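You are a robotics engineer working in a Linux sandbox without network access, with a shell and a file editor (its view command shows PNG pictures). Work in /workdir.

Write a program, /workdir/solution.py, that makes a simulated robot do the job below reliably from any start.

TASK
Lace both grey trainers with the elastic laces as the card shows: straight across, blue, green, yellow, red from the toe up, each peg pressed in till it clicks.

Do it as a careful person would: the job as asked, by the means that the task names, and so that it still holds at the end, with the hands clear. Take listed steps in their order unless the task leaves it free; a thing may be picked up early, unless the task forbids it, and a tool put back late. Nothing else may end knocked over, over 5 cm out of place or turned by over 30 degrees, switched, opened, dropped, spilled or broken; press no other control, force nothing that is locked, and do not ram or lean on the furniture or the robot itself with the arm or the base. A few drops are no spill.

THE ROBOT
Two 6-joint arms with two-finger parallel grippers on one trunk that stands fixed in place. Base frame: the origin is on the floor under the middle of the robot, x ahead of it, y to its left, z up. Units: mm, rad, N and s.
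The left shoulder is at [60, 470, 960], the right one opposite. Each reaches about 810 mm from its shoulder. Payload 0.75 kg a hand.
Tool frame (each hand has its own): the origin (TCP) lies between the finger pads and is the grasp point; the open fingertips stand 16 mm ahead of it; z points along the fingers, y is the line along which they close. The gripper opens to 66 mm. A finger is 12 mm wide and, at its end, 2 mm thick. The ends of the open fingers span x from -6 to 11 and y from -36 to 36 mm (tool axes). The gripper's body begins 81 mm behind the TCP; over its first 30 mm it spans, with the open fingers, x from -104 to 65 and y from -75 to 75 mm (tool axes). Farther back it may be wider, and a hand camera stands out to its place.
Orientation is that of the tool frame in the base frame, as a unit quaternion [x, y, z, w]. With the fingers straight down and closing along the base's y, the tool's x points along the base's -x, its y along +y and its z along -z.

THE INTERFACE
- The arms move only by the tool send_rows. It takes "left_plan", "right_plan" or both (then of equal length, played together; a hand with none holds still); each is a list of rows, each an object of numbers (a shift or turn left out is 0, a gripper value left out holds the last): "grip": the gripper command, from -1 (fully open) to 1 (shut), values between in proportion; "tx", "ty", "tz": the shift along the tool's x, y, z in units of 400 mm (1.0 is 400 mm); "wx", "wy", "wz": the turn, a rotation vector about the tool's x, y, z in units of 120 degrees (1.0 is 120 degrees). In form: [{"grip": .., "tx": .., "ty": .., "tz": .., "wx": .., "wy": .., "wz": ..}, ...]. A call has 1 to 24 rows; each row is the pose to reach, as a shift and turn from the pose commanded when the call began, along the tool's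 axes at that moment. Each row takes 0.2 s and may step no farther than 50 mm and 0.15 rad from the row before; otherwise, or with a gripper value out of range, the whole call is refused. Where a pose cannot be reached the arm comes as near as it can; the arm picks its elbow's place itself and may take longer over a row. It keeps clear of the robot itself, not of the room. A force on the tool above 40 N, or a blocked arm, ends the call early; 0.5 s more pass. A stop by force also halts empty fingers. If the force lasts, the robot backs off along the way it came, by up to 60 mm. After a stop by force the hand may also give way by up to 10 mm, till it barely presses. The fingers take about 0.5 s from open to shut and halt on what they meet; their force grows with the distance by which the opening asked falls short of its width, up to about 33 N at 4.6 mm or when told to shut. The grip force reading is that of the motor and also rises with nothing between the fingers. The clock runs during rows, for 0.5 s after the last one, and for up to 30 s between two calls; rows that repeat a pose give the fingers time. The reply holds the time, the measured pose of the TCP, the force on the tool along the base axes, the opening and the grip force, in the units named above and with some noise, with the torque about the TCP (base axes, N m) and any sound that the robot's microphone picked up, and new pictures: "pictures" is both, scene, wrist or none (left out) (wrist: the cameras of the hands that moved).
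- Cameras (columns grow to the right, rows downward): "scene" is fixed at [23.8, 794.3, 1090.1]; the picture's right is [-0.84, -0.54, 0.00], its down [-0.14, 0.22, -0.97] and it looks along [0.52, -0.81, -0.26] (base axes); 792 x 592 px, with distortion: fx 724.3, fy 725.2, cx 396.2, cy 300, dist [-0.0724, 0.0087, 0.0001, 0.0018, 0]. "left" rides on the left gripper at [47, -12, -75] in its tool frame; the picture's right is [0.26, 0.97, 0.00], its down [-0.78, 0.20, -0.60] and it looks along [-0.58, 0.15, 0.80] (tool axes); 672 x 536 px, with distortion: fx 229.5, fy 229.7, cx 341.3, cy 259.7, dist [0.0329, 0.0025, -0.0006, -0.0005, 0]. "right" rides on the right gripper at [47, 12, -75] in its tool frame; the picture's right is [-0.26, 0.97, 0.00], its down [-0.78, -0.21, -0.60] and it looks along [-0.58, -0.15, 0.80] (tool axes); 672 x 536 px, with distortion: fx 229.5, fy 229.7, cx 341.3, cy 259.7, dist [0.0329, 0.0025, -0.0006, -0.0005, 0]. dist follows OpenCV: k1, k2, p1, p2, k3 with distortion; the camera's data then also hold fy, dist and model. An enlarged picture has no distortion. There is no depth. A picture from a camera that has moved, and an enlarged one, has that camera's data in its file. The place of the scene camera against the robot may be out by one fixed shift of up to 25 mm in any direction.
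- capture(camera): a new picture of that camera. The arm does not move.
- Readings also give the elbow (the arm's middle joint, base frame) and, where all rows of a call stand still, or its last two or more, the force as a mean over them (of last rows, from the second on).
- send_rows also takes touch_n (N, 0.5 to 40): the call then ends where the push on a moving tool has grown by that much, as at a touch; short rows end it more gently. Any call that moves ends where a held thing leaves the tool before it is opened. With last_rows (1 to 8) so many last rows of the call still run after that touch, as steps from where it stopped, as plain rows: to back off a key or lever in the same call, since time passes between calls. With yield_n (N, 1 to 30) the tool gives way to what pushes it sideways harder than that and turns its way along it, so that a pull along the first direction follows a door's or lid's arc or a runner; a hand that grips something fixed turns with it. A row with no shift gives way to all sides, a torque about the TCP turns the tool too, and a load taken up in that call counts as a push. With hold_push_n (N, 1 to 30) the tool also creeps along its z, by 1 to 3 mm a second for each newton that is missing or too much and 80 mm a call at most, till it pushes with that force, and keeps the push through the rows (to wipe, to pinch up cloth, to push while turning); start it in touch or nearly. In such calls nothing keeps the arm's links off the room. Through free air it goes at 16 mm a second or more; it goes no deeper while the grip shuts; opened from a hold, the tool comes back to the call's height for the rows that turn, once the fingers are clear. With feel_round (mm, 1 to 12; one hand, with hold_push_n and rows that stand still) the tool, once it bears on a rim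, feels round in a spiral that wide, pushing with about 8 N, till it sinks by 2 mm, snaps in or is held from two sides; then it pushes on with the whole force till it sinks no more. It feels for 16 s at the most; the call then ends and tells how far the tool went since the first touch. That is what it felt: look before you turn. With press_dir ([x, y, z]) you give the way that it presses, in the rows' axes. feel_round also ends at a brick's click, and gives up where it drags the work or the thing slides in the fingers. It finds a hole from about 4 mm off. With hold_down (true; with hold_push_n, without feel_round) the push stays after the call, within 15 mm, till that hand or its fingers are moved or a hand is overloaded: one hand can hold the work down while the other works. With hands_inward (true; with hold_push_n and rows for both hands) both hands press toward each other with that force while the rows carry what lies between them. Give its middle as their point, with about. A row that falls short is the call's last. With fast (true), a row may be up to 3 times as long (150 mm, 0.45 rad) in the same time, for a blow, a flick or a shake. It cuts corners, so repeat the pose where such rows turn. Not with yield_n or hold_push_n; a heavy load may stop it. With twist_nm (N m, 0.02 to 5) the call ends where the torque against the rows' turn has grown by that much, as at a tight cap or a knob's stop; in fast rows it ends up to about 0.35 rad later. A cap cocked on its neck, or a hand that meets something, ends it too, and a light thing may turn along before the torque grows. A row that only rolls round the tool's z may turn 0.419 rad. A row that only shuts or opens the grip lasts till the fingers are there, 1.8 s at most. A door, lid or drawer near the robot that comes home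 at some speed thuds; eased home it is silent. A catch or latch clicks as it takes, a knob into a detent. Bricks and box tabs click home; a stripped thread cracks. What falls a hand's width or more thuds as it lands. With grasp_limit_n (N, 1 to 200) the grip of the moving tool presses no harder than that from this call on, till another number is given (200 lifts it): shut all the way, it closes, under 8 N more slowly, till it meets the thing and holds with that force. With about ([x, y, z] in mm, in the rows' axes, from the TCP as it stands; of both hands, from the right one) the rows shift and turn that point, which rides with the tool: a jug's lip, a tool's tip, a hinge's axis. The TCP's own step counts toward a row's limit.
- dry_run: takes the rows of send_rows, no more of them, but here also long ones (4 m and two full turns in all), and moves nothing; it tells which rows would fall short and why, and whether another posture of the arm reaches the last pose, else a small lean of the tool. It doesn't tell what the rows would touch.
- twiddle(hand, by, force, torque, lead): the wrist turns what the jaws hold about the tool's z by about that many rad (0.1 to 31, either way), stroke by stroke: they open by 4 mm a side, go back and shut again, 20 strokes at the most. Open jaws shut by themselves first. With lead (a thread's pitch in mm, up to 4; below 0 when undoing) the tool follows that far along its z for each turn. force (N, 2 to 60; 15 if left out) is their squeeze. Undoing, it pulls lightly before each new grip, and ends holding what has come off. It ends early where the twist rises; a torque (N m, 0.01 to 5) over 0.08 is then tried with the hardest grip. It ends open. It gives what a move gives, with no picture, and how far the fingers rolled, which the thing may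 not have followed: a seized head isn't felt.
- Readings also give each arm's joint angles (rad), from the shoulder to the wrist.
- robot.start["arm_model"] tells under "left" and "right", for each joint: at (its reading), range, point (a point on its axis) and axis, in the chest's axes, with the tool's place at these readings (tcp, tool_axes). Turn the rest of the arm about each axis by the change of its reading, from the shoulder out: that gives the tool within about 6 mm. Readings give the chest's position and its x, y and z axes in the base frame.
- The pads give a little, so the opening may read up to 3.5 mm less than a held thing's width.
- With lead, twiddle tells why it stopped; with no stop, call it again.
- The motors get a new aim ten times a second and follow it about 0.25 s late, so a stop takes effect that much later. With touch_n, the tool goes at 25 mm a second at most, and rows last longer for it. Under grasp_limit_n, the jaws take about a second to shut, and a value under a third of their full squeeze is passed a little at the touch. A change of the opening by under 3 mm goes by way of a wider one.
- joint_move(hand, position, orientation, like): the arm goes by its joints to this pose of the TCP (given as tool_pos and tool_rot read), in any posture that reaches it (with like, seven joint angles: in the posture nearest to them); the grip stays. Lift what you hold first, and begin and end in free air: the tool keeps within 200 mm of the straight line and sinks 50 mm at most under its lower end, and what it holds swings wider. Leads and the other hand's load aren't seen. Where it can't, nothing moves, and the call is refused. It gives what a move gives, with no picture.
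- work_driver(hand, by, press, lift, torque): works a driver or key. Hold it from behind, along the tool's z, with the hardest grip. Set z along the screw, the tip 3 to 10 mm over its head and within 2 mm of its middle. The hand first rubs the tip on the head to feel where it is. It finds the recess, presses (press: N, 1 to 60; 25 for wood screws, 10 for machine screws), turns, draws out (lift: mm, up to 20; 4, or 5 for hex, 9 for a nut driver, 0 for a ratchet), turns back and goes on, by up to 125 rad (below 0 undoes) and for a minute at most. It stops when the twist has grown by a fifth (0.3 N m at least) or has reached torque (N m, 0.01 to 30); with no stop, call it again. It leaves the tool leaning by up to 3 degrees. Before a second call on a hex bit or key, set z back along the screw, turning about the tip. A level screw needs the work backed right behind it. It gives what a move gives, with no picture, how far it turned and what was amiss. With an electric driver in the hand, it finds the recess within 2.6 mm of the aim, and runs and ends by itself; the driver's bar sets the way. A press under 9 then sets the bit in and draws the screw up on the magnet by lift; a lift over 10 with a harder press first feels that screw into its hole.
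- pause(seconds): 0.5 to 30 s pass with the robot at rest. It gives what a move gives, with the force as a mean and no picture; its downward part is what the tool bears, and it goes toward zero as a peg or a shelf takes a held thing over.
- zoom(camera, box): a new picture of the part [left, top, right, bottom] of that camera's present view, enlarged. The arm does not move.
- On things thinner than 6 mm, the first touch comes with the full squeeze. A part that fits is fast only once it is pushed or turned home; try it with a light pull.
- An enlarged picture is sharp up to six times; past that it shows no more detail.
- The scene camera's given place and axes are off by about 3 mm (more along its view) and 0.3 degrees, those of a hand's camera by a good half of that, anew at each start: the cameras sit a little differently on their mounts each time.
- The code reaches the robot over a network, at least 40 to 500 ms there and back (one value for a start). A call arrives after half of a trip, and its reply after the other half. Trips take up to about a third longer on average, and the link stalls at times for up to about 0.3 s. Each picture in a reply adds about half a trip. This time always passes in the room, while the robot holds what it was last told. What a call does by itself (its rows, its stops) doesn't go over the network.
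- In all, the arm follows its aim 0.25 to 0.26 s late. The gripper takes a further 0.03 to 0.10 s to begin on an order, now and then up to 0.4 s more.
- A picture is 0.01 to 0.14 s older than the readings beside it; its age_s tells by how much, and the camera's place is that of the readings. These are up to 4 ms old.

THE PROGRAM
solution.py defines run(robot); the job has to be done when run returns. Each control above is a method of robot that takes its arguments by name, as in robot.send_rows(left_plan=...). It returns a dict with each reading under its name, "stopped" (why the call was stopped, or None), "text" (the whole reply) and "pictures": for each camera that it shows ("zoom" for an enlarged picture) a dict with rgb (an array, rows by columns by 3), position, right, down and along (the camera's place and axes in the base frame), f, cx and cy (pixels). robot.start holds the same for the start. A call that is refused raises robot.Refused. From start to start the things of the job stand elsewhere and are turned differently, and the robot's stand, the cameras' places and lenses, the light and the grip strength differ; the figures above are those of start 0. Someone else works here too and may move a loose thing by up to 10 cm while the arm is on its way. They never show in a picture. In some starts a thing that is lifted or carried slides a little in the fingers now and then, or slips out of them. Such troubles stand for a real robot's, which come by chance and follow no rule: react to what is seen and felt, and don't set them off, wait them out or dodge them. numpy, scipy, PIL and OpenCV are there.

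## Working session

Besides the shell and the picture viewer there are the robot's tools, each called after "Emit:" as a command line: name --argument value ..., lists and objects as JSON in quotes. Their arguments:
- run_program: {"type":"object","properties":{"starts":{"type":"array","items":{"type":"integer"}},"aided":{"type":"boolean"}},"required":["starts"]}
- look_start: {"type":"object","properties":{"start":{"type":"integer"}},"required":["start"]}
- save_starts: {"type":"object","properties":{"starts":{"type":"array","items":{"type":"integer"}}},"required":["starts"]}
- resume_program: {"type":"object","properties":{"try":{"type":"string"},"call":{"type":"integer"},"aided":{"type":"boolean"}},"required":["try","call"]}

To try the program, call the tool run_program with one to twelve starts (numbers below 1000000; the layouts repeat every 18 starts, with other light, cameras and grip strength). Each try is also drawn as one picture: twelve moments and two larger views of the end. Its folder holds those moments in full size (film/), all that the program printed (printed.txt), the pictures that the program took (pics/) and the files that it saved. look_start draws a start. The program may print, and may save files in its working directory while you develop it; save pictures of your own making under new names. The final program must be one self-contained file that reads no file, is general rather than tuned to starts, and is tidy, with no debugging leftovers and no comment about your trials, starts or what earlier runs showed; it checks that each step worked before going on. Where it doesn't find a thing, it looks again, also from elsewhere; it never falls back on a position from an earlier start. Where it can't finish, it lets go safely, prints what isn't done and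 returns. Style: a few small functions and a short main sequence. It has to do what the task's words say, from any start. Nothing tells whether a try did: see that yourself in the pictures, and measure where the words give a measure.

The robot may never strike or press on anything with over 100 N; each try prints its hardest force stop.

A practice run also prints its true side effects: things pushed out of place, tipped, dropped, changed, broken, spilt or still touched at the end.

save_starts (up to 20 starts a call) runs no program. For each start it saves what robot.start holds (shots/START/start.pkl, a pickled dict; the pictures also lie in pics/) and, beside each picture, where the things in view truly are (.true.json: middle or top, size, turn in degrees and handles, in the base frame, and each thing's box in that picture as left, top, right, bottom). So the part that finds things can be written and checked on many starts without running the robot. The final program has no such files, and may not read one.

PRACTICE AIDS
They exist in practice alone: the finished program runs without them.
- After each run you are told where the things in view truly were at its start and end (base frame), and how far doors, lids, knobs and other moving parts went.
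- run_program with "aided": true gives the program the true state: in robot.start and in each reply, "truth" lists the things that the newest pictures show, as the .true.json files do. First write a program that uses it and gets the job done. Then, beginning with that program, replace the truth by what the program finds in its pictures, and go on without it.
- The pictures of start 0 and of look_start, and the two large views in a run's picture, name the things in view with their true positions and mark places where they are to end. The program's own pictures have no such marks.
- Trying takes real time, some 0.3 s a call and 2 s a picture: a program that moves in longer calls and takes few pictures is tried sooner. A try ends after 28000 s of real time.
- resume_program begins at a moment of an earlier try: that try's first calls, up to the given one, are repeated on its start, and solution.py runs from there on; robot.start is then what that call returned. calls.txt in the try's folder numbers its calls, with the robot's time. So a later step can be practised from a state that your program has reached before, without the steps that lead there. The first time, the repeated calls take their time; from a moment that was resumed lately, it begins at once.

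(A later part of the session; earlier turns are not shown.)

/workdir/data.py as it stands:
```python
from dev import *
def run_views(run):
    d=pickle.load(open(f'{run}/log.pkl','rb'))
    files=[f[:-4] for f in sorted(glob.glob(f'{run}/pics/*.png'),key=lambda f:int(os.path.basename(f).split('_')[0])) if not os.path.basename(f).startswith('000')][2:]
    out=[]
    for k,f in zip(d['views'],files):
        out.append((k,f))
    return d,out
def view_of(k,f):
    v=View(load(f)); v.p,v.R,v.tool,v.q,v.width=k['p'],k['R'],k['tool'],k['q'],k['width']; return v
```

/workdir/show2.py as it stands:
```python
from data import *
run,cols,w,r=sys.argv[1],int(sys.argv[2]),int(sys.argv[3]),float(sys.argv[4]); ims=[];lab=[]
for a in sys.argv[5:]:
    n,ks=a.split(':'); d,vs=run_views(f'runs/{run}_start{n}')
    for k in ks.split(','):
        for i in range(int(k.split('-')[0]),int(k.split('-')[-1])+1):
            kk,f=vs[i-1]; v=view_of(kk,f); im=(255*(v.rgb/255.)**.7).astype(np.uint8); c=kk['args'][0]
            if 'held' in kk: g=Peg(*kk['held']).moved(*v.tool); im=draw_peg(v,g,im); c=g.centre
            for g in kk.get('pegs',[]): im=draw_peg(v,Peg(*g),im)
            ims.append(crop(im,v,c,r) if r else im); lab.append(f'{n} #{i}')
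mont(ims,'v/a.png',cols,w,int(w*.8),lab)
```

View /workdir/v/a.png

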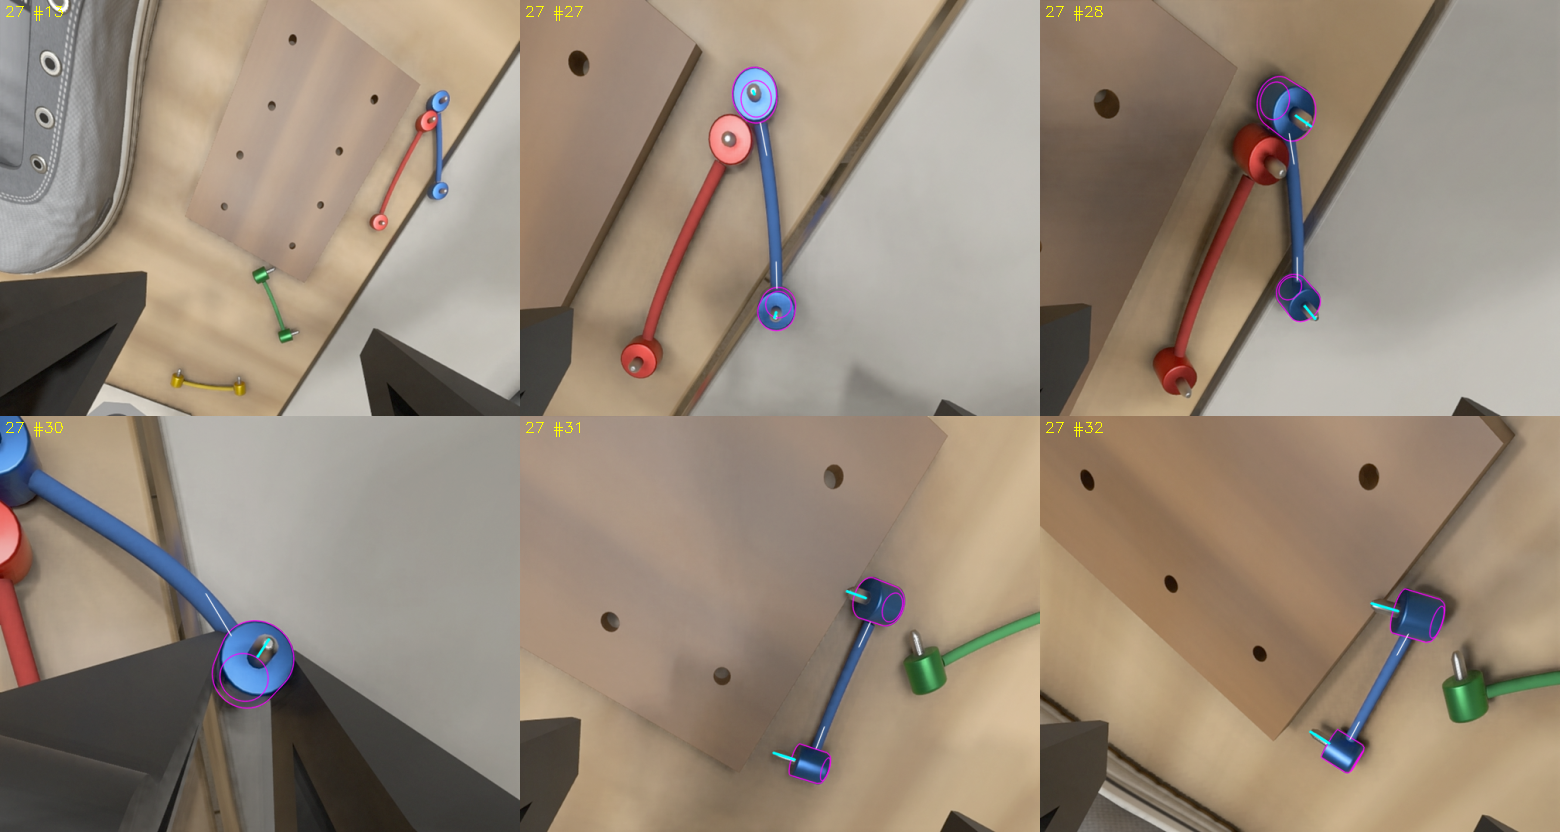

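```bash
cd /workdir && grep -H -B1 " STOP " runs/029_start*/log.txt | cut -c1-330 | grep -v start27; echo; awk '$1>=314 && $1<=655' runs/029_start18/log.txt | grep -v "  shoe\|seated\|track" | cut -c1-210
```

```text
runs/029_start18/log.txt-1046 #143  lay (37 74 -67|-0.0 0.1 1.0|-0.6 -0.8 0.1)
runs/029_start18/log.txt:1054 #143 STOP ['stopped in row 5 (right hand): the force on the tool passed its limit at 40 N (the readings are from after the stop); the commanded pose is now the me'] [ 0.5  0.9  1.1  0.9  0.8 -1.4]
--
runs/029_start18/log.txt-1300 #173  lay (-11 -28 13|-0.9 0.3 -0.4|0.2 1.0 0.1)
runs/029_start18/log.txt:1302 #173 STOP ['stopped in row 8 (right hand): the held thing left the tool; the commanded pose is now the measured one'] [ 1.1  1.   0.9 -1.2  1.1 -1.8]
--
runs/029_start21/log.txt-892 #123   track [ 0.3 -0.1  0.2] 9
runs/029_start21/log.txt:897 #123 STOP ['stopped in row 2 (right hand): the held thing left the tool; the commanded pose is now the measured one'] [ 0.7  0.9  1.1 -0.2  1.6  2.6]
--
runs/029_start24/log.txt-459 #78  lay (29 164 -59|0.5 -0.9 -0.0|-0.9 -0.5 0.0)
runs/029_start24/log.txt:462 #78 STOP ['stopped in row 1 (right hand): the held thing left the tool; the commanded pose is now the measured one'] [0.3 0.6 1.3 0.1 1.3 0.1]
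--
--
--
runs/029_start30/log.txt-842 #120   at [ 1.2 -0.4 -0.3] 0 width 10.8
runs/029_start30/log.txt:845 #120 STOP ['stopped in row 7 (right hand): the held thing left the tool; the commanded pose is now the measured one'] [ 0.5  0.4  1.9  0.8  0.7 -1.8]
--
runs/029_start30/log.txt-1014 #141   at [-0.6  2.9 -1.8] 5 width 10.7
runs/029_start30/log.txt:1017 #141 STOP ['stopped in row 8 (left hand): the held thing left the tool; the commanded pose is now the measured one'] [-0.   0.3  1.8  0.7  1.  -1.4]
--
runs/029_start32/log.txt-962 #115   at [-1.6  1.2 -1.1] 5 width 10.6
runs/029_start32/log.txt:969 #115 STOP ['stopped in row 11 (left hand): the held thing left the tool; the commanded pose is now the measured one'] [0.5 0.6 1.1 0.2 1.2 0.4]

314 #54  see blue ['(39 26 -1|-0.4 0.1 -0.9|-0.2 -1.0 0.0)', '(39 -26 -2|-0.4 0.0 -0.9|0.1 1.0 -0.0)'] 3
314 #54 LACE left blue 1
324 #56  see blue ['(-23 116 -72|-0.5 0.9 -0.0|-0.9 -0.5 0.1)', '(-75 97 -72|-0.2 1.0 -0.1|1.0 0.2 0.0)'] 3
324 #56   plan 0 3.6 6.6 roll 100 slant 85 flip 0 lean 5
324 #56   plan 0 2.3 19.5 roll -90 slant 75 flip 1 lean 12
324 #56   plan 5 3.6 1.5 roll 100 slant 85 flip 0 lean 5
324 #56   plan 5 0.9 2.7 roll -80 slant 95 flip 0 lean 15
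324 #56  take 0 False roll -80 slant 95 flip 0 lean 15 right
337 #57   at [-1.  -0.1 -0.7] 2 width 10.4
338 #58   held [ 3.  -0.  13.9] was [ 3.8 14.4] [113.  95.   9.] 1 10.4 
338 #58  lay (-16 220 -58|0.9 0.5 0.0|0.5 -0.9 -0.0)
361 #60  see blue ['(5 168 -59|0.9 0.4 0.1|-0.4 0.9 0.1)', '(-17 220 -59|0.9 0.3 0.1|0.3 -0.9 0.1)'] 2
361 #60   plan 0 1.2 0.0 roll 90 slant 55 flip 0 lean 38
361 #60   plan 0 1.2 14.3 roll -90 slant 65 flip 0 lean 33
361 #60  take 0 True roll 90 slant 55 flip 0 lean 38 right
374 #61   at [0.7 0.5 0.5] 1 width 10.2
380 #63   held [ 1.7 -0.  13.5] was [ 2.3 13.7] [48. 55.  3.] 0 10.0 
395 #64   held [ 1.6  0.  13.4] was [ 1.7 13.5] [51. 48.  1.] 0 10.5 
395 #64   seat 0 [-19.   0.] 0.3
403 #64   press 8 [[-0.1 -0.2 11.5] 2 [0.2 -0.3 8.6] [0.6 -0.5 7.8] [0.5 -0.4 7.6] [0.5 -0.3 5.6] [0.4 -0.7 1.7]] [ 0.  0. 12.] True
417 #66  see blue ['(39 -25 -2|-0.2 -0.1 -1.0|-0.5 0.9 -0.0)', '(30 28 2|-0.9 0.2 -0.4|-0.2 -1.0 -0.0)'] 3
417 #66   plan 0 2.0 20.1 roll -60 slant 85 flip 0 lean 33
417 #66   plan 5 0.3 0.4 roll -60 slant 95 flip 1 lean 40
417 #66  take 1 False roll -60 slant 95 flip 1 lean 40 left
427 #67   at [-0.5  0.4  0.1] 1 width 10.5
428 #68   held [ 4.4  0.1 13.1] was [ 4.9 13.6] [-98. -95.  10.] 4 10.5 
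428 #68  lay (39 24 3|-1.0 0.0 -0.3|-0.0 -1.0 -0.0)
442 #70  see blue ['(55 18 -6|-0.6 0.7 -0.3|-0.8 -0.6 0.2)', '(39 -25 -1|-0.2 -0.1 -1.0|-0.4 0.9 -0.0)'] 3
442 #70   plan 5 1.5 0.4 roll -90 slant 115 flip 1 lean 44
442 #70  take 1 False roll -90 slant 115 flip 1 lean 44 left
455 #71   at [-0.3 -0.4  0.3] 2 width 0.1
455 #71  FAILED the grip missed the peg
464 #73  see blue ['(38 -25 -1|-0.3 -0.1 -1.0|-0.5 0.9 0.1)', '(43 26 -0|0.5 -0.2 -0.9|-0.5 -0.9 -0.0)'] 3
464 #73  FAILED no grip on the lace can be reached
475 #75  see blue ['(44 -26 -1|0.5 0.3 -0.8|-0.5 0.9 -0.0)', '(39 25 -2|-0.3 0.1 -0.9|-0.5 -0.8 0.1)'] 2
475 #75   plan 0 7.7 4.1 roll 160 slant 45 flip 0 lean 46
475 #75   plan 5 6.2 5.7 roll 160 slant 35 flip 0 lean 40
475 #75   plan 11 0.2 5.2 roll 150 slant 37 flip 1 lean 36
475 #75  take 1 True roll 160 slant 45 flip 0 lean 46 right
489 #76   at [ 0.   4.2 -1.4]
489 #76  FAILED something is in the way of a finger
500 #78  see blue ['(39 25 -1|-0.4 0.1 -0.9|-0.6 -0.8 0.2)', '(44 -26 -1|0.5 0.2 -0.8|-0.5 0.9 -0.1)'] 2
500 #78   plan 0 9.8 6.1 roll 160 slant 45 flip 0 lean 48
500 #78   plan 5 9.6 5.2 roll 150 slant 55 flip 1 lean 49
500 #78   plan 11 0.1 6.0 roll 138 slant 40 flip 1 lean 33
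500 #78  take 1 True roll 160 slant 45 flip 0 lean 48 right
515 #79   at [-3.8  4.6 -1.5]
515 #79  FAILED something is in the way of a finger
527 #81  see blue ['(39 25 -1|-0.4 0.1 -0.9|-0.5 -0.8 0.2)', '(39 -27 1|-0.8 -0.4 -0.4|-0.3 0.9 -0.2)'] 3
527 #81   plan 0 9.2 27.4 roll -110 slant 75 flip 1 lean 32
527 #81   plan 5 2.2 1.9 roll -90 slant 105 flip 0 lean 40
527 #81  take 1 False roll -90 slant 105 flip 0 lean 40 right
543 #82   at [-0.9 -0.3 -0.4] 0 width 0.0
543 #82  FAILED the grip missed the peg
553 #84  see blue ['(39 25 -1|-0.3 0.0 -0.9|-0.5 -0.8 0.2)', '(52 -21 -5|-0.7 -0.7 -0.3|-0.7 0.7 0.0)'] 2
553 #84   plan 0 11.4 27.4 roll -130 slant 75 flip 1 lean 38
553 #84   plan 5 11.0 2.6 roll -120 slant 85 flip 0 lean 31
553 #84   plan 11 0.5 0.4 roll -122 slant 92 flip 1 lean 35
553 #84  take 1 cord roll -122 slant 92 flip 1 lean 35 right
567 #85   at [-0.6 -0.6 -0.5] 0 width 2.0
568 #85  lay (39 -24 3|-1.0 -0.0 -0.3|-0.0 1.0 -0.0)
583 #87  see blue ['(39 26 -1|-0.4 -0.0 -0.9|-0.5 -0.8 0.2)', '(49 -21 -2|-0.9 -0.3 -0.3|-0.4 0.9 0.2)'] 3
583 #87   plan 0 6.5 54.7 roll -140 slant 85 flip 1 lean 38
583 #87   plan 5 6.0 1.9 roll -130 slant 105 flip 0 lean 42
583 #87   plan 11 0.2 0.4 roll -129 slant 98 flip 1 lean 36
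583 #87  take 1 cord roll -129 slant 98 flip 1 lean 36 right
595 #88   at [-0.4  0.3  0.7] 2 width 1.4
596 #88  lay (39 -24 3|-1.0 -0.0 -0.3|-0.0 1.0 -0.0)
609 #90  see blue ['(39 25 -1|-0.4 -0.0 -0.9|-0.5 -0.8 0.2)', '(43 -25 5|-0.4 -0.1 -0.9|-0.3 0.9 0.0)'] 2
609 #90   plan 0 2.1 0.5 roll -160 slant 55 flip 0 lean 49
609 #90  take 1 True roll -160 slant 55 flip 0 lean 49 right
624 #91   at [-0.3 -0.4 -0.2] 1 width 10.9
628 #92   held [ 1.6 -0.  13.6] was [ 3.2 14.4] [58. 55.  2.] 0 10.9 
628 #92   seat 1 [-19.   0.] 0.3
640 #92   press 8 [[0.2 -0.3 12.1] 5 [-0.2 -0.1 7.3] [0.2 -0.1 7.4] [0.3 0.1 6.8] [0.3 -0.1 5.1] [-0.6 -0.0 1.5]] [ 8. -4.  7.] True
651 #94  see blue ['(40 25 -1|-0.4 0.0 -0.9|-0.5 -0.8 0.2)', '(39 -26 -1|-0.2 -0.0 -1.0|-0.4 0.9 0.0)'] 3
651 #94 LACE right blue 1
```

```bash
cd /workdir && awk '$1>=1721' runs/029_start34/log.txt | grep -v "  shoe\|seated\|track\|  at \|held" | cut -c1-190 | head -64; grep calibrated runs/029_start{34,30,18,21,24}/log.txt
```

```text
1721 #264  see red ['(-36 -33 11|-0.1 0.5 -0.9|-0.4 0.8 0.5)', '(-36 32 13|-0.1 -0.3 -1.0|0.3 -0.9 0.2)'] 5
1721 #264 LACE left red 1
1732 #266  see red ['(75 103 -72|-0.9 -0.3 -0.1|0.3 -0.9 -0.0)', '(105 41 -72|-0.9 -0.5 -0.0|-0.5 0.8 -0.1)'] 2
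1732 #266   plan 0 10.5 1000.0 roll 90 slant 65 flip 0 lean 22
1732 #266   plan 5 10.5 4.6 roll 90 slant 65 flip 0 lean 22
1732 #266   plan 11 0.8 1.0 roll 90 slant 77 flip 1 lean 10
1732 #266   plan 11 1.1 0.0 roll -116 slant 87 flip 0 lean 35
1732 #266  take 7 cord roll -116 slant 87 flip 0 lean 35 right
1746 #267  lay (24 143 -58|0.4 -0.9 -0.0|-0.9 -0.4 -0.0)
1774 #269  see red ['(23 139 -71|-0.3 1.0 0.0|-0.9 -0.3 0.3)', '(-41 118 -59|-0.3 0.9 0.0|0.9 0.3 -0.1)'] 2
1774 #269   plan 0 0.9 11.7 roll -80 slant 75 flip 1 lean 16
1774 #269   plan 5 0.6 1.5 roll -70 slant 85 flip 1 lean 16
1774 #269  take 7 False roll -70 slant 85 flip 1 lean 16 right
1790 #271  lay (24 143 -58|0.4 -0.9 -0.0|-0.9 -0.4 -0.0)
1821 #273  see red ['(-38 120 -60|0.3 -1.0 0.0|1.0 0.3 0.0)'] 1
1828 #275  see red ['(-38 121 -60|0.3 -1.0 0.0|1.0 0.3 -0.1)', '(26 140 -71|0.0 -0.0 1.0|-1.0 -0.2 -0.0)'] 2
1828 #275   plan 0 1.7 18.6 roll 90 slant 45 flip 0 lean 47
1828 #275   plan 5 0.9 2.5 roll 80 slant 85 flip 1 lean 9
1828 #275  take 7 False roll 80 slant 85 flip 1 lean 9 right
1841 #277  lay (-32 121 -59|0.4 -0.9 -0.0|0.9 0.4 0.0)
1880 #279  see red ['(-31 117 -60|0.4 -0.9 0.0|0.9 0.4 -0.1)', '(31 146 -73|0.4 -0.8 0.4|-0.9 -0.3 0.4)'] 2
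1880 #279   plan 0 2.5 18.6 roll 90 slant 45 flip 0 lean 47
1880 #279   plan 5 0.6 2.5 roll 70 slant 95 flip 0 lean 15
1880 #279  take 7 False roll 70 slant 95 flip 0 lean 15 right
1895 #281  lay (-34 136 -59|-0.1 -1.0 -0.0|1.0 -0.1 0.0)
1921 #283  see red ['(39 124 -73|-0.1 -1.0 0.0|-1.0 0.2 0.3)', '(-29 133 -60|-0.1 -1.0 0.0|1.0 -0.1 -0.1)'] 2
1921 #283   plan 0 0.9 18.6 roll 80 slant 45 flip 0 lean 47
1921 #283   plan 5 0.6 2.5 roll 70 slant 95 flip 1 lean 13
1921 #283  take 7 False roll 70 slant 95 flip 1 lean 13 right
1936 #285  lay (-34 136 -59|-0.1 -1.0 -0.0|1.0 -0.1 0.0)
1975 #287  see red ['(35 126 -72|-0.1 -1.0 0.0|-1.0 0.1 0.3)', '(-33 134 -60|-0.1 -1.0 0.0|1.0 -0.1 -0.1)'] 2
1975 #287   plan 0 1.2 18.6 roll 90 slant 45 flip 0 lean 47
1975 #287   plan 5 0.6 2.5 roll 70 slant 95 flip 0 lean 16
1975 #287  take 7 False roll 70 slant 95 flip 0 lean 16 right
1987 #289  lay (-34 136 -59|-0.1 -1.0 -0.0|1.0 -0.1 0.0)
2012 #291  see red ['(35 125 -72|-0.1 -1.0 -0.0|-1.0 0.1 0.3)', '(-33 134 -60|-0.2 -1.0 -0.0|1.0 -0.2 -0.1)'] 2
2012 #291   plan 0 1.3 18.6 roll 80 slant 45 flip 0 lean 43
2012 #291   plan 5 2.9 2.5 roll 90 slant 85 flip 0 lean 8
2012 #291  take 7 False roll 90 slant 85 flip 0 lean 8 right
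2026 #293  lay (-32 121 -59|0.4 -0.9 -0.0|0.9 0.4 0.0)
2054 #295  see red ['(-30 118 -61|0.4 -0.9 -0.0|0.9 0.4 -0.1)', '(33 146 -73|0.4 -0.9 0.2|-0.9 -0.4 0.3)'] 2
2054 #295   plan 0 3.0 18.6 roll 90 slant 45 flip 0 lean 44
2054 #295   plan 5 0.9 2.5 roll 80 slant 85 flip 1 lean 5
2054 #295  take 7 False roll 80 slant 85 flip 1 lean 5 right
2070 #297  lay (-32 121 -59|0.4 -0.9 -0.0|0.9 0.4 0.0)
2109 #299  see red ['(-30 119 -60|0.4 -0.9 -0.0|0.9 0.4 -0.1)'] 1
2116 #301  see red ['(-30 119 -60|0.4 -0.9 0.0|0.9 0.4 -0.1)', '(33 146 -73|0.4 -0.7 0.5|-0.9 -0.3 0.3)'] 2
2116 #301   plan 0 2.0 18.6 roll 90 slant 45 flip 0 lean 47
2116 #301   plan 5 3.1 2.5 roll 90 slant 85 flip 0 lean 9
2116 #301  take 7 False roll 90 slant 85 flip 0 lean 9 right
2127 #303  lay (-32 121 -59|0.4 -0.9 -0.0|0.9 0.4 0.0)
2153 #305  see red ['(-28 118 -60|0.4 -0.9 0.0|0.9 0.4 -0.1)'] 1
2160 #307  see red ['(34 147 -72|0.5 -0.9 0.1|-0.8 -0.5 0.2)', '(-28 118 -60|0.4 -0.9 0.0|0.9 0.4 -0.1)'] 2
2160 #307   plan 0 3.3 18.6 roll 80 slant 45 flip 0 lean 47
2160 #307   plan 5 3.5 2.5 roll 80 slant 95 flip 1 lean 5
2160 #307   plan 11 1.6 0.0 roll -100 slant 93 flip 0 lean 2
2160 #307   plan 11 0.0 1.0 roll 104 slant 92 flip 0 lean 20
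2160 #307  take 7 False roll 80 slant 95 flip 1 lean 5 right
2174 #309  lay (-34 136 -59|-0.1 -1.0 -0.0|1.0 -0.1 0.0)
runs/029_start34/log.txt:70 #14 calibrated left 10 0.16 [422.4  39.1 818.6]
runs/029_start34/log.txt:118 #25 calibrated right 10 0.09 [ 420.5 -136.1  818.6]
runs/029_start34/log.txt:173 #38 calibrated right 10 0.18 [421.3  40.3 818.6]
runs/029_start30/log.txt:47 #11 calibrated left 10 0.21 [456.5 182.1 818.5]
runs/029_start30/log.txt:94 #22 calibrated right 9 0.13 [521.9  31.9 818.6]
runs/029_start30/log.txt:143 #35 calibrated left 10 0.19 [522.3  30.2 818.6]
runs/029_start18/log.txt:52 #12 calibrated left 10 0.22 [520.7 137.  818.6]
runs/029_start18/log.txt:95 #23 calibrated right 9 0.22 [513.1 -21.4 818.6]
runs/029_start18/log.txt:146 #35 calibrated left 9 0.18 [520.5 -39.9 818.6]
runs/029_start21/log.txt:58 #13 calibrated left 10 0.14 [421.5 138.6 818.6]
runs/029_start21/log.txt:117 #29 calibrated right 8 0.17 [433.6 -35.3 818.7]
runs/029_start21/log.txt:166 #42 calibrated left 10 0.27 [420.6 -36.3 818.6]
runs/029_start24/log.txt:73 #16 calibrated left 10 0.11 [524.4  91.1 818.6]
runs/029_start24/log.txt:131 #32 calibrated right 8 0.27 [510.1 -73.3 818.6]
```

```bash
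cd /workdir && awk '$1>=330 && $1<=680' runs/029_start30/log.txt | grep -v "  shoe\|seated\|track\|  at \|held" | cut -c1-190 | head -74
```

```text
333 #57   press 8 [[0.1 -0.6 10.8] 1 [0.3 -0.4 7.1] [0.1 0.2 5.3] [-0.1 0.2 4.2] [0.2 -0.1 2.4] [0.2 -0.0 -1.9]] [ 2.  2. 10.] True
348 #59  see blue ['(39 -25 -1|-0.4 -0.0 -0.9|-0.2 1.0 0.0)', '(51 26 -4|-1.0 -0.1 -0.2|0.0 -1.0 0.1)'] 3
348 #59   plan 0 4.2 42.0 roll -60 slant 95 flip 1 lean 42
348 #59   plan 5 0.9 0.4 roll -80 slant 105 flip 1 lean 33
348 #59  take 1 False roll -80 slant 105 flip 1 lean 33 left
357 #60  FAILED the grip missed the peg
366 #62  see blue ['(62 20 -8|-0.6 0.7 -0.3|-0.8 -0.6 0.1)', '(39 -25 -1|-0.3 -0.1 -0.9|-0.2 1.0 -0.0)'] 2
366 #62   plan 0 1.2 87.1 roll -90 slant 105 flip 1 lean 33
366 #62   plan 5 0.9 0.4 roll -80 slant 115 flip 1 lean 46
366 #62  take 1 False roll -80 slant 115 flip 1 lean 46 left
376 #64  lay (39 24 3|-0.9 0.3 -0.3|-0.3 -0.9 -0.0)
389 #66  see blue ['(39 -25 -1|-0.3 -0.0 -0.9|-0.2 1.0 0.0)', '(55 25 -5|0.4 0.1 -0.9|-0.4 -0.9 -0.3)'] 3
389 #66   plan 0 4.2 1.2 roll -10 slant 45 flip 0 lean 35
389 #66   plan 5 3.2 4.6 roll -10 slant 35 flip 1 lean 28
389 #66  take 1 True roll -10 slant 45 flip 0 lean 35 left
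405 #67  FAILED the grip missed the peg
416 #69  see blue ['(39 -25 -1|-0.3 -0.1 -0.9|-0.2 1.0 -0.0)', '(64 17 -8|-0.5 0.8 -0.3|-0.9 -0.5 0.2)'] 2
416 #69   plan 0 7.3 90.0 roll -100 slant 105 flip 1 lean 30
416 #69   plan 5 3.6 0.4 roll -90 slant 115 flip 1 lean 41
416 #69  take 1 False roll -90 slant 115 flip 1 lean 41 left
428 #71  lay (39 24 2|-1.0 0.0 -0.0|-0.0 -0.9 -0.4)
442 #73  see blue ['(40 -25 -2|-0.3 -0.0 -0.9|-0.2 1.0 0.0)', '(63 19 -9|0.2 0.0 -1.0|-0.6 -0.8 -0.2)'] 2
442 #73   plan 0 5.6 1.0 roll -40 slant 45 flip 0 lean 43
442 #73   plan 5 5.6 2.8 roll -40 slant 45 flip 0 lean 43
442 #73  take 1 True roll -40 slant 45 flip 0 lean 43 left
459 #74  FAILED the grip missed the peg
472 #76  see blue ['(39 25 -1|-0.3 0.0 -0.9|-0.2 -1.0 0.1)', '(66 -16 -9|-0.5 -0.8 -0.4|-0.9 0.5 0.2)'] 3
472 #76   plan 11 12.0 1.9 roll -146 slant 81 flip 0 lean 44
472 #76  take 1 cord roll -146 slant 81 flip 0 lean 44 right
486 #77  lay (39 -24 5|-0.9 -0.0 -0.5|-0.2 0.9 0.3)
502 #79  see blue ['(39 26 -1|-0.3 -0.1 -0.9|-0.3 -0.9 0.2)', '(55 -22 -5|-0.8 -0.5 -0.2|-0.6 0.8 0.1)'] 2
502 #79   plan 11 2.0 1.5 roll -136 slant 100 flip 0 lean 45
502 #79  take 1 cord roll -136 slant 100 flip 0 lean 45 right
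513 #80  lay (39 -24 2|-0.8 -0.6 -0.0|-0.6 0.8 0.0)
526 #82  see blue ['(37 -26 1|0.6 0.2 -0.8|-0.4 0.9 -0.0)', '(38 25 -0|-0.2 0.1 -1.0|-0.7 -0.7 0.1)'] 3
526 #82   plan 0 9.1 9.6 roll 160 slant 45 flip 0 lean 48
526 #82   plan 5 8.9 7.3 roll 160 slant 45 flip 1 lean 48
526 #82   plan 11 0.8 6.1 roll 136 slant 43 flip 1 lean 33
526 #82  take 1 cord roll 136 slant 43 flip 1 lean 33 right
543 #83  lay (39 -24 8|-0.4 -0.3 -0.9|-0.9 0.2 0.3)
561 #86  see blue ['(31 -22 1|0.8 0.4 -0.4|-0.5 0.9 0.1)', '(38 26 -1|-0.2 0.0 -1.0|-0.7 -0.6 0.2)'] 3
561 #86   plan 11 0.5 5.8 roll 136 slant 55 flip 1 lean 39
561 #86  take 1 cord roll 136 slant 55 flip 1 lean 39 right
572 #87  lay (39 -24 8|-0.4 -0.3 -0.9|-0.9 0.2 0.3)
593 #90  see blue ['(38 24 -1|-0.3 0.1 -0.9|-0.8 -0.6 0.2)', '(29 -27 1|0.7 -0.1 -0.7|-0.2 1.0 -0.3)'] 2
593 #90   plan 11 9.8 7.7 roll 143 slant 41 flip 1 lean 48
593 #90  take 1 cord roll 143 slant 41 flip 1 lean 48 right
610 #91  lay (39 -24 8|-0.4 -0.3 -0.9|-0.9 0.2 0.3)
629 #94  see blue ['(39 25 -1|-0.4 0.0 -0.9|-0.8 -0.5 0.3)', '(7 -15 9|0.3 -0.7 -0.6|0.6 0.6 -0.5)'] 3
629 #94  FAILED no grip on the lace can be reached
642 #97  see blue ['(40 -26 -0|-0.3 0.0 -1.0|-0.8 0.6 0.2)'] 1
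647 #99  see blue ['(39 -25 0|-0.3 0.0 -1.0|-0.8 0.6 0.2)', '(7 18 8|0.4 0.6 -0.7|0.6 -0.7 -0.3)'] 3
647 #99   plan 0 0.5 0.5 roll 30 slant 55 flip 0 lean 27
647 #99  take 1 True roll 30 slant 55 flip 0 lean 27 left
665 #101   seat 1 [17.  6.] 0.3
675 #101   press 8 [[-0.1 0.2 12.2] 3 [0.0 0.2 7.8] [0.0 0.5 7.6] [0.4 0.5 7.7] [0.4 -0.1 6.8] [1.0 -1.3 -0.9]] [ 0. -1.  8.] True
678 #101 LACE right blue 0
```

```bash
cd /workdir && python show2.py 029 4 400 0 30:58-62,65-69,73,74 && grep "#60 \|#67 \|#74 " runs/029_start30/log.txt | cut -c1-200
```

```text
352 #60   track [0.1 0.6 0.1] 12
357 #60   at [ 0.1  0.5 -0.9] 0 width 0.0
357 #60  FAILED the grip missed the peg
395 #67   track [-0.5  0.4 -0.1] 32
405 #67   at [-3.8 -2.8 -3.3] 5 width 0.1
405 #67  FAILED the grip missed the peg
448 #74   track [-0.8  0.1  0. ] 34
459 #74   at [ 2.7 -1.7 -1.8] 5 width 0.0
459 #74  FAILED the grip missed the peg
```

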